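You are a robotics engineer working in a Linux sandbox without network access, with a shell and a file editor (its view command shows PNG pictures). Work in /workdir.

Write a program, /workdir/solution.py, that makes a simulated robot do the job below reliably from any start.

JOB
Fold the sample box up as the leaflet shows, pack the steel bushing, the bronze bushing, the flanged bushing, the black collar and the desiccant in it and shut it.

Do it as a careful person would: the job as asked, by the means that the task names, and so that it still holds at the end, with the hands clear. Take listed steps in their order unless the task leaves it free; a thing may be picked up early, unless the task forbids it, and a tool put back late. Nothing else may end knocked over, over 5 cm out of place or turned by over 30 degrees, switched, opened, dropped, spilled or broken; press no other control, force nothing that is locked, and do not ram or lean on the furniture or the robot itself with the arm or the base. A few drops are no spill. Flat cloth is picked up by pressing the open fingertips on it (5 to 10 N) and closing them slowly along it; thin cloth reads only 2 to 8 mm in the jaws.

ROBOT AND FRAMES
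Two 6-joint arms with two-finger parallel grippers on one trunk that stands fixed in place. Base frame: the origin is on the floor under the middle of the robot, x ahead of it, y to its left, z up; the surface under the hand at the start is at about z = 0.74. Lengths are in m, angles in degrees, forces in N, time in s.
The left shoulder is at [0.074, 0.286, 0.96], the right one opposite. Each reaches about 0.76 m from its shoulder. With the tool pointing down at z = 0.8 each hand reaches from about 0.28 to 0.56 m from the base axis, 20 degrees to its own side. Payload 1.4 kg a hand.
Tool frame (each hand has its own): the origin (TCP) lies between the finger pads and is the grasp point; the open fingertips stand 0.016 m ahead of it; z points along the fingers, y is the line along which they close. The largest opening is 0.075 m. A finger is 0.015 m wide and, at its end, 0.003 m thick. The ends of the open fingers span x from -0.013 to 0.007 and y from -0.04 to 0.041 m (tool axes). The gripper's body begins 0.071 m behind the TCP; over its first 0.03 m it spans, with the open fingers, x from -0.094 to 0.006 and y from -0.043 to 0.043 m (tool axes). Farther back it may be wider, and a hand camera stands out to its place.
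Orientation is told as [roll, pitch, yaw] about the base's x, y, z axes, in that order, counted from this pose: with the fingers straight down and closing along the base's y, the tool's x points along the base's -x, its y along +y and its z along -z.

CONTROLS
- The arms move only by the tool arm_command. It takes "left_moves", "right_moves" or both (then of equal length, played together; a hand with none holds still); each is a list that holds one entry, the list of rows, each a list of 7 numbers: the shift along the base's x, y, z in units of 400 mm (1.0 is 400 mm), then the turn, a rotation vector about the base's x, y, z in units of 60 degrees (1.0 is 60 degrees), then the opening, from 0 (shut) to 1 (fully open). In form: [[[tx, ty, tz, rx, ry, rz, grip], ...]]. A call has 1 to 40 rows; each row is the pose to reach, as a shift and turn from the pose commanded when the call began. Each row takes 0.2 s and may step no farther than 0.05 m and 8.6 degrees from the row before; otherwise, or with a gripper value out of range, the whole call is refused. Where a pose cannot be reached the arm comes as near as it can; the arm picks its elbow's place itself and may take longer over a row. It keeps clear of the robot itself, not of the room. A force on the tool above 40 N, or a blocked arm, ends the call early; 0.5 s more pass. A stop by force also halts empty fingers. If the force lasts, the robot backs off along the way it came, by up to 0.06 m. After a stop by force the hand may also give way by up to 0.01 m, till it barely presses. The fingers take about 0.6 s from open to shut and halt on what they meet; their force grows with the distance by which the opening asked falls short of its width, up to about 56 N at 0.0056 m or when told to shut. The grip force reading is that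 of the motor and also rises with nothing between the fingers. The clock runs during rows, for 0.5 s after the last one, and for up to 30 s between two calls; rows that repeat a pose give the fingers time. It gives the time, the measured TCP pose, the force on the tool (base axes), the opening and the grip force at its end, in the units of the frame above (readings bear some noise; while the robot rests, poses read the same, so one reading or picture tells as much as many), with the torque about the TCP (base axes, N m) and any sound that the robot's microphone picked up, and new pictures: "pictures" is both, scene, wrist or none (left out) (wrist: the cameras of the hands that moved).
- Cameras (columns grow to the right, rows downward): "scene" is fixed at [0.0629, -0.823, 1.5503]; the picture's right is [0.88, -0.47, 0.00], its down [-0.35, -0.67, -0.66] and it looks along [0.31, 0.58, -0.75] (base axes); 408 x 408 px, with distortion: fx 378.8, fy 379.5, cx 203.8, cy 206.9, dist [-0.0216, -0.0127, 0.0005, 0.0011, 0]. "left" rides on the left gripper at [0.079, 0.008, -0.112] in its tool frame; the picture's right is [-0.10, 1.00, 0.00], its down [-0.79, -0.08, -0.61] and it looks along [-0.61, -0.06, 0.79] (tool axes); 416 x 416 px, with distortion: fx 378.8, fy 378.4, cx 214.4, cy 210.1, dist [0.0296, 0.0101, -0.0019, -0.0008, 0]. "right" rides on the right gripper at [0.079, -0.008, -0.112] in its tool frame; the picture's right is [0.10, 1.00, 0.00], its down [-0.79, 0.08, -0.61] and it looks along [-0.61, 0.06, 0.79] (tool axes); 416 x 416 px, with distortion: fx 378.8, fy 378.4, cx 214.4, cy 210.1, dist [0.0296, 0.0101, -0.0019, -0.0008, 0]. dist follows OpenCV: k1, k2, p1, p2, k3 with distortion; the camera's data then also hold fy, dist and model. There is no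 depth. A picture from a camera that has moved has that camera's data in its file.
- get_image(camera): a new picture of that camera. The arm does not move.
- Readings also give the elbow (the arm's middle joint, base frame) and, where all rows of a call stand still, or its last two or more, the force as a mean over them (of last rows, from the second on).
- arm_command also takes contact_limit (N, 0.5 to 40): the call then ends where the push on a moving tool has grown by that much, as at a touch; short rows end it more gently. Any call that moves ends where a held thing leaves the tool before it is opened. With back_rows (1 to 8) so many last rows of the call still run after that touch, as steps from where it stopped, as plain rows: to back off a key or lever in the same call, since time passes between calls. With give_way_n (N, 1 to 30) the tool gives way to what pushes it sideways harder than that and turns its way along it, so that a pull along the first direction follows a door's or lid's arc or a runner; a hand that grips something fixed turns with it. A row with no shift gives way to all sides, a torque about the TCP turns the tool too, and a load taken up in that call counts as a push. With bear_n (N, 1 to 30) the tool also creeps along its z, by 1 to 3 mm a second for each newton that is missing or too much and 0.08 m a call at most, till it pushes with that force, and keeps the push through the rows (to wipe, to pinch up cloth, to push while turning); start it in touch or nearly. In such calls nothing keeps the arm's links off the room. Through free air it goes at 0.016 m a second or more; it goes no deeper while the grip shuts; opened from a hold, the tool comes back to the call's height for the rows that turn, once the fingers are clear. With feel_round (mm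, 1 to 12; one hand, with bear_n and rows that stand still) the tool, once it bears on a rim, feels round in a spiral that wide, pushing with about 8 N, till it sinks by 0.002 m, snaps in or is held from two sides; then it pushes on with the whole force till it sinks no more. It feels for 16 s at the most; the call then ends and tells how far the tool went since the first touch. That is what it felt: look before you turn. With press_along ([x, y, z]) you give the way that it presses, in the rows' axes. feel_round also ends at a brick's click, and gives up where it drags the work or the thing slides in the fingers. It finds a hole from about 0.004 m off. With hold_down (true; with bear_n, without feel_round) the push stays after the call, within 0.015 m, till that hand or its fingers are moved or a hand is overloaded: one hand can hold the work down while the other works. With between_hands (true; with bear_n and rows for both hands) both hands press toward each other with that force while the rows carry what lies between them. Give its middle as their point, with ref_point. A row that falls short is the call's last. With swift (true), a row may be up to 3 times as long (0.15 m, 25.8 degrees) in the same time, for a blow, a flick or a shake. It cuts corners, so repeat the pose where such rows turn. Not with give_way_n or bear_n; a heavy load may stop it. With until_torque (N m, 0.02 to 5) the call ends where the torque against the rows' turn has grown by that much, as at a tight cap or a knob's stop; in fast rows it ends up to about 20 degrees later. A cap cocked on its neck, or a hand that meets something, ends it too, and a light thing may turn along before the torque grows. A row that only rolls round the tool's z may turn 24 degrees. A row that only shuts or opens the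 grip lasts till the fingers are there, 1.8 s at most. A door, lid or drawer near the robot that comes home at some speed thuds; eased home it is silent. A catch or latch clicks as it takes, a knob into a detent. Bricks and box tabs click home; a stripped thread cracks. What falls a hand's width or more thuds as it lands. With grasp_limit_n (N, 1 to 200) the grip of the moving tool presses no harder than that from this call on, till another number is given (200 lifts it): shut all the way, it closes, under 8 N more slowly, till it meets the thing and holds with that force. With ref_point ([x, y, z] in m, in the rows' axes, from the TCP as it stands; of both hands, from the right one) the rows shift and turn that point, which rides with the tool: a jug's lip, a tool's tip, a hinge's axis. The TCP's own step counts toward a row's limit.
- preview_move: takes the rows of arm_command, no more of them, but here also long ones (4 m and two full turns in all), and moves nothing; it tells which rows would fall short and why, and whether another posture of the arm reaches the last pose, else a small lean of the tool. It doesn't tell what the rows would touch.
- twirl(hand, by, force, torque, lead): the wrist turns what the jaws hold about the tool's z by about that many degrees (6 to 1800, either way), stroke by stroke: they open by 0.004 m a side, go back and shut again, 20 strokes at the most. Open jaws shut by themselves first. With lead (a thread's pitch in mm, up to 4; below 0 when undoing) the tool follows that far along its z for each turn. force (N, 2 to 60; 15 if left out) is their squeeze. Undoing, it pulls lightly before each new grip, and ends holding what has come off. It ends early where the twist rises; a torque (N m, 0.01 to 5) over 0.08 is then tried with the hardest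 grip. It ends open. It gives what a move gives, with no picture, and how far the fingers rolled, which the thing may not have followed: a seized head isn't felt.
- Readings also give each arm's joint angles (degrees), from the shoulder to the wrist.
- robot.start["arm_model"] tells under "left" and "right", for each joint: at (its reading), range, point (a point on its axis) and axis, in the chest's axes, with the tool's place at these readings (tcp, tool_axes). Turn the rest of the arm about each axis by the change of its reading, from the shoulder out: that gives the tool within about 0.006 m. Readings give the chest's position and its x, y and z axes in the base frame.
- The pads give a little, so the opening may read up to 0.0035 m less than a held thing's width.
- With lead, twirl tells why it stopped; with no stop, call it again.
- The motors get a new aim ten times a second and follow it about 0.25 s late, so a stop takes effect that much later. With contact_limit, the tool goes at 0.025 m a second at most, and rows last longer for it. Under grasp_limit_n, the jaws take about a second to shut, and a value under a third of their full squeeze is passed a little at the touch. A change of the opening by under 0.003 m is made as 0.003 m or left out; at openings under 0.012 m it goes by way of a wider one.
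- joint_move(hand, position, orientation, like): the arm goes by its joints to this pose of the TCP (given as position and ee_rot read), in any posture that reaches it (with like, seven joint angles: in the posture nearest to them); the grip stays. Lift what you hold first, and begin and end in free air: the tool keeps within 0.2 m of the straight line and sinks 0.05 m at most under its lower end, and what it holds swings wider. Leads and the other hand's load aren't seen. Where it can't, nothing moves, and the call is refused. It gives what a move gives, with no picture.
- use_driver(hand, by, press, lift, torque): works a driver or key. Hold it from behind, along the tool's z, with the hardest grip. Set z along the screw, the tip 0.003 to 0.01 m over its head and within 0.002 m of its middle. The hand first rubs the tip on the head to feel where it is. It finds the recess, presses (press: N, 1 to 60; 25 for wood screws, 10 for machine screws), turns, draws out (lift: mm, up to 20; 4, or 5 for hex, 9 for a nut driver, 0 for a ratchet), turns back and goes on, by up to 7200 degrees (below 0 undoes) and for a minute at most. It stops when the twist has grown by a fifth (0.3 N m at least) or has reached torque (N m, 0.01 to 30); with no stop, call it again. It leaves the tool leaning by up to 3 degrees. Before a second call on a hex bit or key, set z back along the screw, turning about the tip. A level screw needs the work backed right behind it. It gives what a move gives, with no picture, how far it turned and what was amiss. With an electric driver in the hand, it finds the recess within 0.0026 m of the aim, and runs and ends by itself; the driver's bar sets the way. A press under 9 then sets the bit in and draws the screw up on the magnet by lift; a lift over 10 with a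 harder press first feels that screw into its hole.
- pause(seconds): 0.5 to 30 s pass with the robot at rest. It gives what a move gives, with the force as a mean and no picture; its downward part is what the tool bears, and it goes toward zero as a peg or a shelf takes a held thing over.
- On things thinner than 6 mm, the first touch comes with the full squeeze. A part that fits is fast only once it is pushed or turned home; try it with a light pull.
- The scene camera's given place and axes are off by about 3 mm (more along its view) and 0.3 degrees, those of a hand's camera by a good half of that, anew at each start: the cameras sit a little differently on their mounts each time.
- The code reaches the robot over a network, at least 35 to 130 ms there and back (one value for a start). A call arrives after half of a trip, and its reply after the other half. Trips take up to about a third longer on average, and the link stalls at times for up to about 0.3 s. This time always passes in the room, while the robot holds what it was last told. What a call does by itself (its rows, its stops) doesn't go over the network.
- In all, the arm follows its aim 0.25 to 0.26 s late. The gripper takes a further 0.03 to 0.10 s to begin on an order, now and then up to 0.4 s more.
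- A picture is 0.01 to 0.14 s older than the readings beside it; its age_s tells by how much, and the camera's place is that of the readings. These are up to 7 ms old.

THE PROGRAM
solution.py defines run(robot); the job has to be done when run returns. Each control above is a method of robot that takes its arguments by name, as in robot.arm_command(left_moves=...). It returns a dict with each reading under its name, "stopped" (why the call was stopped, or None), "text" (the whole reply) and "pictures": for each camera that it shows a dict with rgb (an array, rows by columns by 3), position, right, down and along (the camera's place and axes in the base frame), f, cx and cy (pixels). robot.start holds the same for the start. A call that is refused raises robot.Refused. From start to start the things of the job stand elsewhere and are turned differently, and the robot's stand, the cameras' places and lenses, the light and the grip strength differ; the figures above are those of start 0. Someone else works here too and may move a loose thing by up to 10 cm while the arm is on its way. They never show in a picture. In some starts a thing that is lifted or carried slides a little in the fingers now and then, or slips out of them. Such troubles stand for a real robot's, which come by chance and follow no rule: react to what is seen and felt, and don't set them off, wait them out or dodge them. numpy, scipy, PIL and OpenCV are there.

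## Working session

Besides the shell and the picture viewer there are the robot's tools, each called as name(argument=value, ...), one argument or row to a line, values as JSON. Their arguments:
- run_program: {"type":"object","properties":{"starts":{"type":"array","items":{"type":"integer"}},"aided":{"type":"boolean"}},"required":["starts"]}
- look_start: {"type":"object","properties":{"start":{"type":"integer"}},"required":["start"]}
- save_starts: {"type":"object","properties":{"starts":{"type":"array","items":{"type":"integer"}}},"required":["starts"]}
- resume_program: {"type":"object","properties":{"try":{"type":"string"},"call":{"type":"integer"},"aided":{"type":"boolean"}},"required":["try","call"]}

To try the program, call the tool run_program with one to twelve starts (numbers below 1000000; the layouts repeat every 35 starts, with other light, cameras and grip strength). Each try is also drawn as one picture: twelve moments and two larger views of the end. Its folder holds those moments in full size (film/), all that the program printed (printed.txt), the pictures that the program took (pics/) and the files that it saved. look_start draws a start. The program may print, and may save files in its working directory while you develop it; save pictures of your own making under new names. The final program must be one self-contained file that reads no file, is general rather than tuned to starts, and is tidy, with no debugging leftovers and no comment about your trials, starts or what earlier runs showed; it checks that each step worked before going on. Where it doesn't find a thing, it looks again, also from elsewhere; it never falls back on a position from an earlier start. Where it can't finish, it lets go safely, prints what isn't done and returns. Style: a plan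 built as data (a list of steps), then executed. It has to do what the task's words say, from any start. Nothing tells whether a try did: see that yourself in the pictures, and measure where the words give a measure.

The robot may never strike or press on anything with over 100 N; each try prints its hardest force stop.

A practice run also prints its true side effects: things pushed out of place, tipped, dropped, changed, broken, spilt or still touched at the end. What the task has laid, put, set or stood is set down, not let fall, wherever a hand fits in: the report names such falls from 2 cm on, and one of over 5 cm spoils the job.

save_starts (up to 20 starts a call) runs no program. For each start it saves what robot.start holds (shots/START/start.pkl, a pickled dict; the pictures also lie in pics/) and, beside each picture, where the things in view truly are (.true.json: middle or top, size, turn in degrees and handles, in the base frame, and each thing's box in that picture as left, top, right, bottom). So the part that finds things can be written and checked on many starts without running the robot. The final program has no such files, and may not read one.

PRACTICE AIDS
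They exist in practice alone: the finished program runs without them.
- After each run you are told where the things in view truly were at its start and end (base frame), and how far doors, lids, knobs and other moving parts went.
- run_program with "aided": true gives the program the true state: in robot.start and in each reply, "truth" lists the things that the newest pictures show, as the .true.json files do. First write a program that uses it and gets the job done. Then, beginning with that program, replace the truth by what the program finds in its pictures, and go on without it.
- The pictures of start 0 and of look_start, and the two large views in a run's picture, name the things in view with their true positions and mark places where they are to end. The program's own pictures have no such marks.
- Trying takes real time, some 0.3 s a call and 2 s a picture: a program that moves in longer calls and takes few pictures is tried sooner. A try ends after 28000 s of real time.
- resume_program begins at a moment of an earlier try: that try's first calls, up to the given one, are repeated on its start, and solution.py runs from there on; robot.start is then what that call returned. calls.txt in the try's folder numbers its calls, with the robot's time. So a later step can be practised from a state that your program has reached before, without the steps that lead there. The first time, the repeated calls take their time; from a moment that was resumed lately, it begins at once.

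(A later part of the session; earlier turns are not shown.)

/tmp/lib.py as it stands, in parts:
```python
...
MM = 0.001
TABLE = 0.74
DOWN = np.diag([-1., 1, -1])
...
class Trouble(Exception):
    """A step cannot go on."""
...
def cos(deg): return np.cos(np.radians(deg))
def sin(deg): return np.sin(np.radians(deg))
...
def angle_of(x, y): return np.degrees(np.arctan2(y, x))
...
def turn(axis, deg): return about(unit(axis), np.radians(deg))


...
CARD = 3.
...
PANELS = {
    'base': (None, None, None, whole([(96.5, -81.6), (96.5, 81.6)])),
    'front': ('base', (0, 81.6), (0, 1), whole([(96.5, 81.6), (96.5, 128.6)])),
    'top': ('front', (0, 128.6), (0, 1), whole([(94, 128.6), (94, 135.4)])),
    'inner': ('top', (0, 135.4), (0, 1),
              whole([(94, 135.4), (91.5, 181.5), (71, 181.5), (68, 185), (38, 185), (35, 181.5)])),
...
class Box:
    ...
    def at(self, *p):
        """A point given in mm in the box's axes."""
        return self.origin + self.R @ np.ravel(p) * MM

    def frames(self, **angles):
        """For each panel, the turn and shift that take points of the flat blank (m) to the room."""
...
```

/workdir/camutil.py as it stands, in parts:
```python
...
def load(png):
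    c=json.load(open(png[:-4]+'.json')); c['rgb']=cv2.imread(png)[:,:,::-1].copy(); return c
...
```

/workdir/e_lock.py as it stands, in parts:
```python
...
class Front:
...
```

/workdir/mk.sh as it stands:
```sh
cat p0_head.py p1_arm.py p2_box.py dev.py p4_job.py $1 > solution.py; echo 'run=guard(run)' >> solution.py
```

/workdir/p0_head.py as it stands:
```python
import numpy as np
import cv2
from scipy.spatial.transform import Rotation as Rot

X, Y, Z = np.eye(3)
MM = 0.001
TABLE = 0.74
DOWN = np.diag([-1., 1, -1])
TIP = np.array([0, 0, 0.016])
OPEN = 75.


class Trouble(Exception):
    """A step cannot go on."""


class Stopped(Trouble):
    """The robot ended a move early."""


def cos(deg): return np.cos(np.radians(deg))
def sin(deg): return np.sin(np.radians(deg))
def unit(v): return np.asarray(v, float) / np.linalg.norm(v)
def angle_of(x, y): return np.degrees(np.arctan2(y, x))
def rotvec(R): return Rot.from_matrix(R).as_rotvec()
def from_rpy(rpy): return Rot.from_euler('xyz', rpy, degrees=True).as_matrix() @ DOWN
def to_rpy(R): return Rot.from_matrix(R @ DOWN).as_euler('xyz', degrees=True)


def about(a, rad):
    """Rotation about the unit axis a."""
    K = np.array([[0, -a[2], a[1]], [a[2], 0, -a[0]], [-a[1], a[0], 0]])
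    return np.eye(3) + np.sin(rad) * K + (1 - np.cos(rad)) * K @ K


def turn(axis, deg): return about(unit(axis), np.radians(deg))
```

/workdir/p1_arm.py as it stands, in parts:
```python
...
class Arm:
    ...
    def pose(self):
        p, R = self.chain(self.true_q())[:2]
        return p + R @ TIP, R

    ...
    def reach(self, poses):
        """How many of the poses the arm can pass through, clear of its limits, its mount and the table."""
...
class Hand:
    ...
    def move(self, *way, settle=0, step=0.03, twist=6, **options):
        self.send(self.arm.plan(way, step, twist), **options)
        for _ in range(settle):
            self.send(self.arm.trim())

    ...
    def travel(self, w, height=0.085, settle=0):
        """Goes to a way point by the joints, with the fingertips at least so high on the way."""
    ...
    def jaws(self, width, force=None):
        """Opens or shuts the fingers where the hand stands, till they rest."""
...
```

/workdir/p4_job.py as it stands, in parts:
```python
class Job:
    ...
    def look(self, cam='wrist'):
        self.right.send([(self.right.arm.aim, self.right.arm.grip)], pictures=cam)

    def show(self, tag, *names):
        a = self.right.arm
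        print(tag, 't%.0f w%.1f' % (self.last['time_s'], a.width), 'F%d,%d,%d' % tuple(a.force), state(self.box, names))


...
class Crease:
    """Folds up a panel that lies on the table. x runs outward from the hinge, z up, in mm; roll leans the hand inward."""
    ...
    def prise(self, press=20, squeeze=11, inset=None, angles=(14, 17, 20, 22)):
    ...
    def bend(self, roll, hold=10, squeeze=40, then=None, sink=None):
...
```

resume_program(
  try="053_start18",
  call=364,
  aided=true,
)

```text
start 18: the program ran to its end; ended at 887 s after 43 calls; force stops 0; side effects: none; picture: runs/068_start18/film.png
truly, at the start (base frame, m): sample box middle [0.44, -0.05, 0.741], turned 172.0 degrees; steel bushing middle [0.452, 0.182, 0.75], turned -140.0 degrees; sample box inside top [0.439, -0.052, 0.743], turned 172.0 degrees; bronze bushing middle [0.378, 0.263, 0.75], turned -98.0 degrees; flanged bushing middle [0.555, 0.176, 0.75], turned 108.0 degrees; black collar middle [0.534, 0.37, 0.748], turned 83.0 degrees; desiccant middle [0.618, 0.286, 0.75], turned -32.0 degrees; sample box right side middle [0.321, -0.034, 0.741], turned to 0.0 degrees (shut 90.0, open 0.0); sample box right front ear middle [0.336, 0.073, 0.741], turned to -0.0 degrees (shut 90.0, open 0.0); sample box right back ear middle [0.306, -0.137, 0.741], turned to 0.0 degrees (shut 90.0, open 0.0); sample box inner wall middle [0.461, 0.107, 0.741], turned to 0.0 degrees (shut 90.0, open 0.0); sample box front wall middle [0.454, 0.054, 0.741], turned to -0.0 degrees (shut 90.0, open 0.0); sample box wall top middle [0.458, 0.081, 0.741], turned to -0.0 degrees (shut 90.0, open 0.0); sample box back wall middle [0.425, -0.154, 0.741], turned to -0.0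 degrees (shut 90.0, open 0.0); sample box right lid wing middle [0.302, -0.241, 0.741], turned to 0.0 degrees (shut 90.0, open 0.0); sample box lid middle [0.411, -0.253, 0.741], turned to 0.0 degrees (shut 90.0, open 0.0)
truly, at the end (base frame, m): sample box middle [0.393, -0.186, 0.742], turned 177.0 degrees; sample box inside top [0.393, -0.187, 0.743], turned 177.0 degrees; flanged bushing middle [0.555, 0.176, 0.75], turned 108.0 degrees; desiccant middle [0.618, 0.286, 0.75], turned -32.0 degrees; sample box right front ear middle [0.329, -0.104, 0.765], turned to 89.6 degrees (shut 90.0, open 0.0); sample box right side middle [0.297, -0.181, 0.765], turned to 89.2 degrees (shut 90.0, open 0.0); sample box left back ear middle [0.46, -0.272, 0.765], turned to 79.7 degrees (shut 90.0, open 0.0); sample box wall top middle [0.397, -0.107, 0.789], turned to 88.7 degrees (shut 90.0, open 0.0); sample box inner wall middle [0.397, -0.111, 0.766], turned to 90.4 degrees (shut 90.0, open 0.0); sample box front wall middle [0.397, -0.104, 0.765], turned to 89.4 degrees (shut 90.0, open 0.0); sample box back wall middle [0.388, -0.291, 0.742], turned to -0.0 degrees (shut 90.0, open 0.0); sample box left side middle [0.49, -0.19, 0.765], turned to 89.2 degrees (shut 90.0, open 0.0); sample box right back ear middle [0.319, -0.264, 0.765], turned to 82.4 degrees (shut 90.0, open 0.0); sample box lid middle [0.384, -0.391, 0.741], turned to 0.0 degrees (shut 90.0, open 0.0); sample box left front ear middle [0.464, -0.111, 0.765], turned to 89.6 degrees (shut 90.0, open 0.0); sample box left lid wing middle [0.494, -0.399, 0.743], turned to 4.0 degrees (shut 90.0, open 0.0)
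truly, parts that move: sample box right side turns from 90 (shut) to 0 (open) degrees: 0 at the start, 0 to 89.2 on the way, 89.2 at the end; sample box right front ear turns from 90 (shut) to 0 (open) degrees: -0 at the start, -0 to 90.8 on the way, 89.6 at the end; sample box right back ear turns from 90 (shut) to 0 (open) degrees: 0 at the start, 0 to 82.5 on the way, 82.4 at the end; sample box inner wall turns from 90 (shut) to 0 (open) degrees: 0 at the start, 0 to 126.3 on the way, 90.4 at the end; sample box front wall turns from 90 (shut) to 0 (open) degrees: -0 at the start, -0 to 90.6 on the way, 89.4 at the end; sample box wall top turns from 90 (shut) to 0 (open) degrees: -0 at the start, -0 to 90.2 on the way, 88.7 at the end; sample box back wall turns from 90 (shut) to 0 (open) degrees: -0 at the start, -1.1 to 0.2 on the way, -0 at the end; sample box right lid wing turns from 90 (shut) to 0 (open) degrees: 0 at the start, 0 to 20.6 on the way, 20.6 at the end
held t816 w0.0 F1,-2,19 |395 -189 -0.8 0| fr=31 top=5 in=77 ns=84 nfe=83 nbe=82 nw=21 fs=85 ffe=82 fbe=80 fw=4
at [98 45] [98 44] w72 [ 1  0 -3] |395 -189 -0.8 0| fr=31 top=5 in=77 ns=84 fs=85
pushed [65 68] [64 68] w72 [-3  6  3] |395 -189 -0.8 0| fr=85 top=5 in=77 ns=82 fs=83
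z37 r-55 G15 [73 55] [70 56] w43 [1 2 3] |395 -189 -0.8 0| fr=85 top=5 in=77 ns=82 fs=83
z36 r-25 G15 [68 46] [66 45] w37 [-4  6  2] |395 -189 -0.8 0| fr=91 top=7 in=91 ns=82 fs=83
z36 r0 G15 [66 38] [64 42] w36 [-2  8  4] |395 -189 -0.8 0| fr=91 top=11 in=111 ns=83 fs=83
resume right [-0. -1.  4.]
z26 r0 G15 [68 28] [68 28] w32 [-2  1 10] |395 -189 -0.8 0| fr=90 top=18 in=121 ns=85 fs=85
z24 r0 G15 [78 26] [72 26] w23 [ 0 -2  4] |395 -189 -0.8 0| fr=90 top=25 in=126 ns=86 fs=86
z24 r0 G40 [78 26] [77 25] w9 [ 1 -2  3] |395 -189 -0.8 0| fr=91 top=55 in=123 ns=88 fs=88
light [78 26] [78 25] w9 [ 2 -4  3] |395 -189 -1.3 1| fr=90 top=58 in=120 ns=88 fs=88
[70. 74. 49.] [ 1. -0. 26.] g9 F18 [78 26] [80 24] w9 [ 2 -4  2] |395 -188 -1.5 1| fr=90 top=61 in=118 ns=88 fs=88
[71. 74. 48.] [ 1. -0. 25.] g0 w13 G30 F18 [78 26] [80 25] w13 [-1 -2 -2] |394 -187 -2.1 0| fr=90 top=70 in=106 ns=88 fs=88
[71. 75. 48.] [ 0. -0. 24.] g34 w0 G30 F18 [78 26] [81 25] w9 [0 0 0] |394 -187 -2.3 1| fr=90 top=70 in=110 ns=88 fs=88
!! heard click, click
[72. 75. 48.] [-0.  0. 24.] g0 w13 G30 F18 [78 26] [82 25] w13 [ 1 -2 -1] |394 -187 -2.3 0| fr=90 top=82 in=98 ns=89 fs=89
[69. 74. 44.] [-1. -1. 28.] g0 w13 G30 F24 [78 26] [82 25] w13 [ 0  1 -1] |394 -187 -2.2 0| fr=90 top=84 in=96 ns=89 fs=89
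[69. 74. 44.] [-1. -1. 27.] g29 w0 G12 F24 [78 26] [82 25] w9 [-1  0  1] |393 -186 -2.4 0| fr=90 top=85 in=96 ns=89 fs=89
[69. 74. 44.] [-0. -0. 27.] g0 w13 G12 F24 [78 26] [83 25] w13 [ 0  1 -1] |393 -186 -2.4 0| fr=90 top=88 in=92 ns=89 fs=89
[69. 74. 41.] [-1. -2. 27.] g0 w13 G12 F28 [78 26] [83 25] w13 [ 0  3 -1] |393 -186 -2.4 0| fr=90 top=90 in=90 ns=89 fs=89
[76. 69. 73.] [-1.  0. -2.] g0 off [78 26] [83 25] w13 [-1  3 -1] |393 -186 -2.6 0| fr=89 top=89 in=90 ns=89 fs=89
[ 30. -79. 106.] [4. 1. 0.] g0 gone [78 80] [73 82] w40 [ 0  1 -1] |393 -186 -2.7 0| fr=89 top=89 in=90 ns=89 fs=89
```

```bash
cd /workdir
tail -1 runs/068_start18/calls.txt; cp e_lock.py old/e_lock_068.py; sed -n '/^def run/,$p' runs/049_start18/solution.py; cat runs/049_start18/printed.txt | cut -c1-200; python3 - <<'E'
import json,glob,numpy as np
names=['steel bushing','bronze bushing','flanged bushing','black collar','desiccant']
for s in range(35):
    d={}
    for f in glob.glob(f'shots/{s}/pics/*.true.json'):
        t=json.load(open(f)); t=t if isinstance(t,list) else t.get('things',t)
        for x in t: d[x['name']]=x
    b=d.get('sample box',{})
    print(s,b.get('centre',[0,0])[:2],round(b.get('yaw',0))%360-180,' '.join('%s(%.2f,%.2f)'%(n[:2],*d[n]['centre'][:2]) for n in names if n in d), [ (k,v.get('centre')) for k,v in d.items() if k not in names and 'sample box' not in k])
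print({n:d[n]['size'] for n in names if n in d})
E
```

```text
407 886.8 s arm_command
def run(robot):
    job=Job(robot); job.look('both')
    A=(14,20,26,32,38,44,50)
    c=Crease(job,['top','inner'],(0,132),(0,1),49.5); c.prise(24,15,9,A)
    c=Crease(job,['near wing'],(-91.9,-219),(-1,0),38.1); c.prise(24,15,7,A)
    c=Crease(job,['far wing'],(91.9,-219),(1,0),38.1); c.prise(24,15,12,A)
    c=Crease(job,['flap'],(0,-281.5),(0,-1),38.5); c.prise(24,12,7,A)
run=guard(run)
prise c-1 p0 60 15/60 22/59 28/58 29/47 34/46 40/46 47/46 t375 w74.9 F0,0,-1 |392 -204 -1.3 0| top=3 in=12
prise c1 p0 43 15/42 21/42 27/42 32/41 36/35 41/35 46/35 t415 w74.9 F3,0,0 |392 -204 -1.1 0| nw=21
prise c1 p0 50 15/49 4/34 4/33 4/33 4/33 4/33 4/33 t459 w74.9 F-5,0,1 |390 -203 -1.3 0| fw=4
prise c1 p0 50 15/49 21/48 28/48 34/47 41/46 48/44 50/39 t500 w74.9 F1,1,-1 |391 -202 -1.6 0| fl=25
0 [0.381, -0.292] -11 st(0.46,0.04) br(0.49,-0.06) fl(0.34,0.01) bl(0.26,0.02) de(0.67,-0.08) []
1 [0.434, -0.156] -27 st(0.43,0.22) br(0.33,0.27) fl(0.39,0.12) bl(0.44,0.33) de(0.30,0.07) []
2 [0.512, -0.194] 14 st(0.41,0.18) br(0.38,0.11) fl(0.49,0.37) bl(0.54,0.11) de(0.46,0.09) []
3 [0.475, -0.254] 3 st(0.46,0.20) br(0.54,0.22) fl(0.42,0.12) bl(0.68,-0.06) de(0.60,0.05) []
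4 [0.405, -0.231] 29 st(0.46,0.29) br(0.41,0.17) fl(0.62,-0.09) bl(0.46,0.01) []
5 [0.459, -0.147] -19 st(0.45,0.10) br(0.62,0.04) fl(0.57,0.13) bl(0.49,0.21) de(0.53,0.05) []
6 [0.402, -0.214] 21 st(0.52,0.09) br(0.58,0.19) fl(0.46,0.20) bl(0.41,0.04) de(0.27,0.08) []
7 [0.472, -0.131] 37 st(0.69,0.18) br(0.40,0.32) fl(0.46,0.15) bl(0.55,0.16) []
8 [0.463, -0.286] -22 st(0.56,-0.03) br(0.39,0.10) fl(0.70,0.03) bl(0.44,-0.04) de(0.40,0.03) []
9 [0.409, -0.196] -12 st(0.33,0.04) br(0.40,0.21) fl(0.30,0.12) bl(0.43,0.04) de(0.54,0.02) []
10 [0.488, -0.067] 17 st(0.51,0.17) br(0.37,0.33) fl(0.64,0.22) bl(0.54,0.33) de(0.64,0.15) []
11 [0.531, -0.161] -25 st(0.47,0.10) br(0.39,0.15) fl(0.34,0.30) bl(0.58,0.15) de(0.55,0.31) []
12 [0.437, -0.013] 7 st(0.45,0.34) br(0.31,0.28) fl(0.34,0.20) bl(0.44,0.20) de(0.54,0.21) []
13 [0.483, -0.102] 11 st(0.31,0.07) br(0.28,0.17) fl(0.46,0.19) bl(0.43,0.10) de(0.37,0.19) []
14 [0.529, -0.173] -15 st(0.43,0.23) br(0.37,0.12) fl(0.39,-0.01) bl(0.53,0.07) de(0.60,0.16) []
15 [0.491, -0.295] 13 st(0.58,0.08) br(0.48,0.15) fl(0.60,0.16) bl(0.39,0.21) de(0.41,0.06) []
16 [0.337, -0.189] -1 st(0.43,0.28) br(0.44,0.17) fl(0.57,0.20) bl(0.27,0.13) de(0.45,0.04) []
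17 [0.482, -0.277] 23 st(0.32,0.03) br(0.54,0.01) fl(0.57,0.19) bl(0.65,0.00) []
18 [0.44, -0.05] -8 st(0.45,0.18) br(0.38,0.26) fl(0.56,0.18) bl(0.53,0.37) de(0.62,0.29) []
19 [0.468, -0.227] -3 st(0.63,-0.09) br(0.47,0.16) fl(0.53,-0.01) bl(0.42,0.03) de(0.70,0.06) []
20 [0.46, -0.153] 4 st(0.61,0.10) br(0.51,0.14) fl(0.38,0.09) bl(0.59,0.23) de(0.72,0.21) []
21 [0.487, -0.2] 33 st(0.58,0.24) br(0.43,0.13) fl(0.67,0.14) bl(0.51,0.09) de(0.65,0.06) []
22 [0.459, -0.203] -14 st(0.48,0.17) br(0.36,0.10) fl(0.57,0.16) bl(0.45,0.01) de(0.58,0.07) []
23 [0.421, -0.213] 4 st(0.53,0.02) br(0.59,0.10) fl(0.49,0.19) bl(0.33,0.13) de(0.37,0.02) []
24 [0.437, -0.227] -30 st(0.33,0.06) br(0.42,0.12) fl(0.43,0.05) bl(0.53,0.00) de(0.62,0.06) []
25 [0.498, -0.005] 22 st(0.54,0.20) br(0.41,0.18) fl(0.41,0.26) bl(0.68,0.04) de(0.50,0.27) []
26 [0.453, -0.253] -14 st(0.44,-0.01) br(0.57,0.24) fl(0.58,0.03) bl(0.40,0.15) de(0.26,0.21) []
27 [0.508, -0.23] -14 st(0.50,-0.01) br(0.48,0.19) fl(0.67,0.20) bl(0.43,0.06) de(0.58,0.14) []
28 [0.411, -0.188] 8 st(0.41,0.04) br(0.65,0.14) fl(0.34,0.10) bl(0.53,0.03) de(0.60,0.04) []
29 [0.478, -0.142] -21 st(0.54,0.11) br(0.66,0.13) fl(0.60,0.25) bl(0.48,0.25) de(0.37,0.14) []
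30 [0.477, -0.087] 21 st(0.38,0.27) br(0.36,0.10) fl(0.65,0.28) bl(0.46,0.15) de(0.53,0.29) []
31 [0.414, -0.119] -32 st(0.41,0.14) br(0.65,0.12) fl(0.50,0.28) bl(0.49,0.19) de(0.38,0.21) []
32 [0.382, -0.256] 8 st(0.27,0.10) br(0.52,0.02) fl(0.57,0.12) bl(0.59,-0.01) de(0.32,0.18) []
33 [0.369, -0.282] -5 st(0.37,0.17) br(0.41,-0.07) fl(0.50,0.06) bl(0.30,-0.05) de(0.39,0.09) []
34 [0.407, -0.271] 10 st(0.33,-0.07) br(0.48,0.12) fl(0.53,0.00) bl(0.58,-0.08) de(0.67,0.01) []
{'steel bushing': [0.044, 0.044, 0.02], 'bronze bushing': [0.038, 0.038, 0.021], 'flanged bushing': [0.048, 0.048, 0.021], 'black collar': [0.047, 0.047, 0.017], 'desiccant': [0.038, 0.038, 0.02]}
```

```bash
cd /workdir && cat > e_pack.py <<'E'

PARTS = {'steel bushing': (44, 20), 'bronze bushing': (38, 21), 'flanged bushing': (48, 21), 'black collar': (47, 17), 'desiccant': (38, 20)}
SLOTS = [(52, 27), (0, 27), (-52, 27), (27, -30), (-27, -30)]
PARK = {'left': np.array([0.27, 0.33, 0.95]), 'right': np.array([0.30, -0.40, 0.95])}


def hand_points(width):
    """Points on the surface of a hand, in tool axes from between the fingertips."""
    points = [(x, s * (width / 2 + t), -h) for h in (0, 8, 16, 24, 34, 44, 54, 66, 78) for s in (-1, 1)
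              for x in np.linspace(6, -5.5 - 0.7 * h, 2 + h // 12) for t in (0, np.interp(h, [0, 22, 55, 80], [2.5, 5, 19, 25]))]
    points += [(x, y, z) for x in np.linspace(-94, 6, 9) for y in np.linspace(-43, 43, 8) for z in (-87, -117)]
    points += [(x, y, z) for x in (62, 76, 90, 105) for y in (-24, -8, 8, 24) for z in (-118, -138, -160)]
    return np.array(points) * MM


def clearance(job, w, width, skip=None):
    """How far (mm) a hand at this way point stays from the box and the parts."""
    points, gaps = w['p'] + hand_points(width) @ w['R'].T, [50.]
    for name, (R, t) in job.box.frames().items():
        if name != 'base':
            outline, local = np.array(PANELS[name][3]), (points - t) @ R / MM
            gaps.append(np.linalg.norm(local - np.clip(local, [*outline.min(0), 0], [*outline.max(0), CARD]), axis=1).min())
    for name, xy in job.parts.items():
        if name != skip:
            d, h = PARTS[name]
            out = np.linalg.norm(points[:, :2] - xy, axis=1) / MM - d / 2
            gaps.append(np.hypot(np.maximum(out, 0), np.maximum((points[:, 2] - TABLE) / MM - h - CARD, 0)).min())
    return min(gaps)


def grasp(job, hand, name, xy, tilt, spare, floor=0, headings=None):
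    """The best way for a hand, tilted so far, to stand round a part at xy; None if there is none."""
    radial, best = angle_of(*(xy - hand.arm.points[0][:2])), None
    for heading in headings or [radial + d for d in (0, 15, -15, 30, -30, 50, -50, 70, -70, 90, -90)]:
        R = turn(Z, heading) @ turn(Y, -tilt) @ DOWN
        low = 9 if name == 'flanged bushing' else 6
        p = np.array([*xy, TABLE + (floor + low + 5.5 * sin(tilt) + 4 * cos(tilt)) * MM]) + 4 * MM * R[:, 2]
        w = dict(p=p, R=R, push=[0, 0, 0])
        if hand.arm.reach([dict(w, p=p + (0.065 if floor else 0.035) * Z), w]) == 2:
            room = clearance(job, w, PARTS[name][0] + spare, name)
            if room >= 10:
                return w
            if room > 3 and (best is None or room > best[0]):
                best = room, w
    return best and best[1]


def park(hand):
    p = PARK[hand.name]
    if np.linalg.norm(hand.arm.pose()[0] - p) > 0.05:
        hand.travel(dict(p=p, R=DOWN), height=0.12)


def relay_spots(job, name):
    spots = [np.array([x, y]) for x in np.arange(0.36, 0.47, 0.025) for y in np.arange(-0.07, 0.07, 0.025)]
    room = lambda s: min([np.linalg.norm(s - xy) - 0.02 for n, xy in job.parts.items() if n != name] + [s[1] - job.box.at(0, 83, 0)[1]])
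    return sorted((s for s in spots if room(s) > 0.05 and np.linalg.norm(s - [0.06, -0.3]) < 0.47), key=lambda s: -min(room(s), 0.11))


def plan_move(job, name, slot):
    xy, box = job.parts[name], job.box
    for tilt in (0, 10, 20):
        pick = grasp(job, job.right, name, xy, tilt, 24)
        place = pick and grasp(job, job.right, name, slot, tilt, 9, CARD, [box.yaw + d for d in (0, 15, -15)])
        if place:
            return job.right, pick, place, slot
    for tilt in (0, 10, 20, 30, 38, 44):
        for hand in (job.left, job.right):
            pick = grasp(job, hand, name, xy, tilt, 24)
            for spot in relay_spots(job, name) if pick else []:
                place = grasp(job, hand, name, spot, tilt, 20)
                if place:
                    return hand, pick, place, spot
    raise Trouble(f'no way to take the {name}')


def pack(job, name, slot):
    for _ in range(4):
        hand, pick, place, goal = plan_move(job, name, slot)
        inside, d = goal is slot, PARTS[name][0]
        park(job.left if hand is job.right else job.right)
        hand.travel(dict(pick, p=pick['p'] + 0.03 * Z, grip=d + 24), settle=1)
        hand.move(dict(pick, rows=3), settle=1, pictures='wrist')
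        hand.jaws(0, 35)
        w = hand.arm.width
        high = 0.068 if inside else 0.04
        hand.travel(dict(place, p=place['p'] * [1, 1, 0] + (TABLE + high + 0.008) * Z), height=high + 0.008, settle=1)
        F = hand.arm.force.round()
        hand.move(dict(place, p=place['p'] + 0.008 * Z), settle=1)
        hand.move(dict(place, push=-1.5 * Z, rows=3))
        hand.jaws(w + (8 if inside else 20))
        hand.move(dict(p=place['p'] + 0.07 * Z, push=[0, 0, 0]), pictures='both')
        now = [x['centre'] for x in job.last['truth'] if x['name'] == name]
        print(name[:5], hand.name, 'tilt%.0f w%.1f' % (np.degrees(np.arccos(-pick['R'][2, 2])), w), F, now and ((now[0][:2] - goal) / MM).round())
        job.parts[name] = np.array(now[0][:2]) if now else goal
        if inside:
            return
E
cat e_pack.py > e1.py; cat >> e1.py <<'E'

def run(robot):
    job=Job(robot,ns=89,fs=89,top=89,nfe=90,ffe=90,fr=89,nbe=82,fbe=80,nw=21,fw=4,**{'in':90}); box=job.box
    job.parts={'steel bushing':np.array([.452,.182]),'bronze bushing':np.array([.378,.263]),'flanged bushing':np.array([.555,.176]),'black collar':np.array([.534,.37]),'desiccant':np.array([.618,.286])}
    park(job.left); job.look('both'); job.show('start')
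    A=(14,20,26,32,38,44)
    for c in (Crease(job,['near wing'],(-91.9,-219),(-1,0),38.1), Crease(job,['far wing'],(91.9,-219),(1,0),38.1), Crease(job,['flap'],(-20,-281.5),(0,-1),38.5)):
        for k in range(5):
            if c.angle>70: break
            if c.angle<8: c.prise(24,14,7,A)
            else: c.bend(48,sink=140)
    job.look('both'); job.show('wings')
    for name,slot in zip(('steel bushing','bronze bushing','flanged bushing','black collar','desiccant'),(2,0,3,4,1)):
        pack(job,name,box.at(*SLOTS[slot],0)[:2])
    park(job.left); job.look('both'); job.show('packed')
E
sh mk.sh e1.py
```

```text
(no output)
```

resume_program(
  try="068_start18",
  call=407,
  aided=true,
)

```text
start 18: the program ran to its end; ended at 1190 s after 152 calls; force stops 0; side effects: none; picture: runs/069_start18/film.png
truly, at the start (base frame, m): sample box middle [0.44, -0.05, 0.741], turned 172.0 degrees; steel bushing middle [0.452, 0.182, 0.75], turned -140.0 degrees; sample box inside top [0.439, -0.052, 0.743], turned 172.0 degrees; bronze bushing middle [0.378, 0.263, 0.75], turned -98.0 degrees; flanged bushing middle [0.555, 0.176, 0.75], turned 108.0 degrees; black collar middle [0.534, 0.37, 0.748], turned 83.0 degrees; desiccant middle [0.618, 0.286, 0.75], turned -32.0 degrees; sample box right side middle [0.321, -0.034, 0.741], turned to 0.0 degrees (shut 90.0, open 0.0); sample box right front ear middle [0.336, 0.073, 0.741], turned to -0.0 degrees (shut 90.0, open 0.0); sample box right back ear middle [0.306, -0.137, 0.741], turned to 0.0 degrees (shut 90.0, open 0.0); sample box inner wall middle [0.461, 0.107, 0.741], turned to 0.0 degrees (shut 90.0, open 0.0); sample box front wall middle [0.454, 0.054, 0.741],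 turned to -0.0 degrees (shut 90.0, open 0.0); sample box wall top middle [0.458, 0.081, 0.741], turned to -0.0 degrees (shut 90.0, open 0.0); sample box back wall middle [0.425, -0.154, 0.741], turned to -0.0 degrees (shut 90.0, open 0.0); sample box right lid wing middle [0.302, -0.241, 0.741], turned to 0.0 degrees (shut 90.0, open 0.0); sample box lid middle [0.411, -0.253, 0.741], turned to 0.0 degrees (shut 90.0, open 0.0)
truly, at the end (base frame, m): sample box middle [0.382, -0.18, 0.741], turned 176.0 degrees; steel bushing middle [0.328, -0.154, 0.753], turned 143.0 degrees; sample box inside top [0.382, -0.182, 0.743], turned 176.0 degrees; bronze bushing middle [0.437, -0.16, 0.753], turned 174.0 degrees; sample box right lid wing middle [0.274, -0.382, 0.759], turned to 83.0 degrees (shut 90.0, open 0.0); sample box lid flap middle [0.363, -0.464, 0.761], turned to 83.0 degrees (shut 90.0, open 0.0); sample box lid middle [0.368, -0.385, 0.741], turned to -0.0 degrees (shut 90.0, open 0.0); sample box right back ear middle [0.306, -0.257, 0.765], turned to 82.1 degrees (shut 90.0, open 0.0); sample box back wall middle [0.375, -0.285, 0.741], turned to 0.0 degrees (shut 90.0, open 0.0); sample box left lid wing middle [0.462, -0.394, 0.759], turned to 82.8 degrees (shut 90.0, open 0.0); sample box left back ear middle [0.447, -0.268, 0.765], turned to 79.3 degrees (shut 90.0, open 0.0); sample box right side middle [0.285, -0.174, 0.765], turned to 89.1 degrees (shut 90.0, open 0.0); sample box left side middle [0.479, -0.187, 0.765], turned to 89.1 degrees (shut 90.0, open 0.0); sample box wall top middle [0.387, -0.102, 0.789], turned to 88.3 degrees (shut 90.0, open 0.0); sample box inner wall middle [0.387, -0.106, 0.766], turned to 90.8 degrees (shut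 90.0, open 0.0); sample box front wall middle [0.387, -0.099, 0.765], turned to 89.4 degrees (shut 90.0, open 0.0)
truly, parts that move: sample box right side turns from 90 (shut) to 0 (open) degrees: 0 at the start, 0 to 89.2 on the way, 89.1 at the end; sample box right front ear turns from 90 (shut) to 0 (open) degrees: -0 at the start, -0 to 90.8 on the way, 89.6 at the end; sample box right back ear turns from 90 (shut) to 0 (open) degrees: 0 at the start, 0 to 82.5 on the way, 82.1 at the end; sample box inner wall turns from 90 (shut) to 0 (open) degrees: 0 at the start, 0 to 126.3 on the way, 90.8 at the end; sample box front wall turns from 90 (shut) to 0 (open) degrees: -0 at the start, -0 to 90.6 on the way, 89.4 at the end; sample box wall top turns from 90 (shut) to 0 (open) degrees: -0 at the start, -0 to 90.2 on the way, 88.3 at the end; sample box back wall turns from 90 (shut) to 0 (open) degrees: -0 at the start, -1.1 to 0.2 on the way, 0 at the end; sample box right lid wing turns from 90 (shut) to 0 (open) degrees: 0 at the start, 0 to 139.9 on the way, 83 at the end
start t894 w0.0 F-1,0,0 |393 -186 -2.7 0| fr=89 top=89 in=90 fl=25 ns=89 nfe=90 nbe=82 nw=21 fs=89 ffe=90 fbe=80 fw=4
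bend 48 c1 p-8 30/26 61/9 86/2 88/2 90/2 lean 137 137/3 139/3 top 140 t941 w49.5 F0,-1,-1 |387 -187 -2.9 0| nw=83
prise c1 p0 46 17/45 23/44 8/32 8/32 8/32 8/32 t982 w74.9 F-5,0,0 |384 -185 -3.6 0| fw=8
bend 0 c1 p0 22/20 26/16 31/13 34/12 49/7 top 52 t1013 w49.5 F0,1,-1 |370 -186 -3.0 0| fw=27
bend 48 c-1 p0 80/4 86/2 86/2 88/2 89/2 lean 137 136/3 139/3 top 139 t1056 w50.3 F1,0,-1 |381 -186 -4.2 0| fw=83
bend 48 c1 p0 51/15 85/3 86/2 87/2 89/2 lean 137 137/3 139/3 top 140 t1096 w49.9 F0,-1,-2 |382 -180 -3.9 0| fl=83
wings t1097 w49.9 F0,0,-3 |382 -180 -3.9 0| fr=89 top=88 in=91 fl=83 ns=89 nfe=90 nbe=82 nw=83 fs=89 ffe=90 fbe=79 fw=83
steel left tilt0 w43.3 [-0. -1. -4.] [-3.  1.]
steel right tilt0 w43.3 [-2.  1. -4.] [-4. -4.]
bronz left tilt0 w37.1 [ 5. -4. -2.] [-6.  1.]
bronz right tilt0 w37.4 [-0.  0. -4.] [ 2. -3.]
ERR the left arm does not reach [0.6 0.2 0.8]
```

```bash
cd /workdir && cat mk.sh && wc -l *.py
```

```text
cat p0_head.py p1_arm.py p2_box.py dev.py p4_job.py $1 > solution.py; echo 'run=guard(run)' >> solution.py
    16 an1.py
    22 an2.py
    40 an3.py
    18 an4.py
    13 an5.py
    20 camutil.py
    24 dev.py
   112 e1.py
    34 e2.py
   115 e_lock.py
    97 e_pack.py
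    19 exp1.py
    10 exp2.py
    18 exp3.py
    10 exp4.py
    32 kin.py
    56 lib0.py
    14 mont.py
   117 motion.py
    37 p0_head.py
   218 p1_arm.py
    58 p2_box.py
   272 p4_job.py
    84 pre.py
   722 solution.py
    20 t1.py
    29 t2.py
    15 t3.py
    26 t4.py
    19 t5.py
    16 t6.py
     8 t7.py
    18 t8.py
    16 truthutil.py
    82 vis0.py
  2427 total
```

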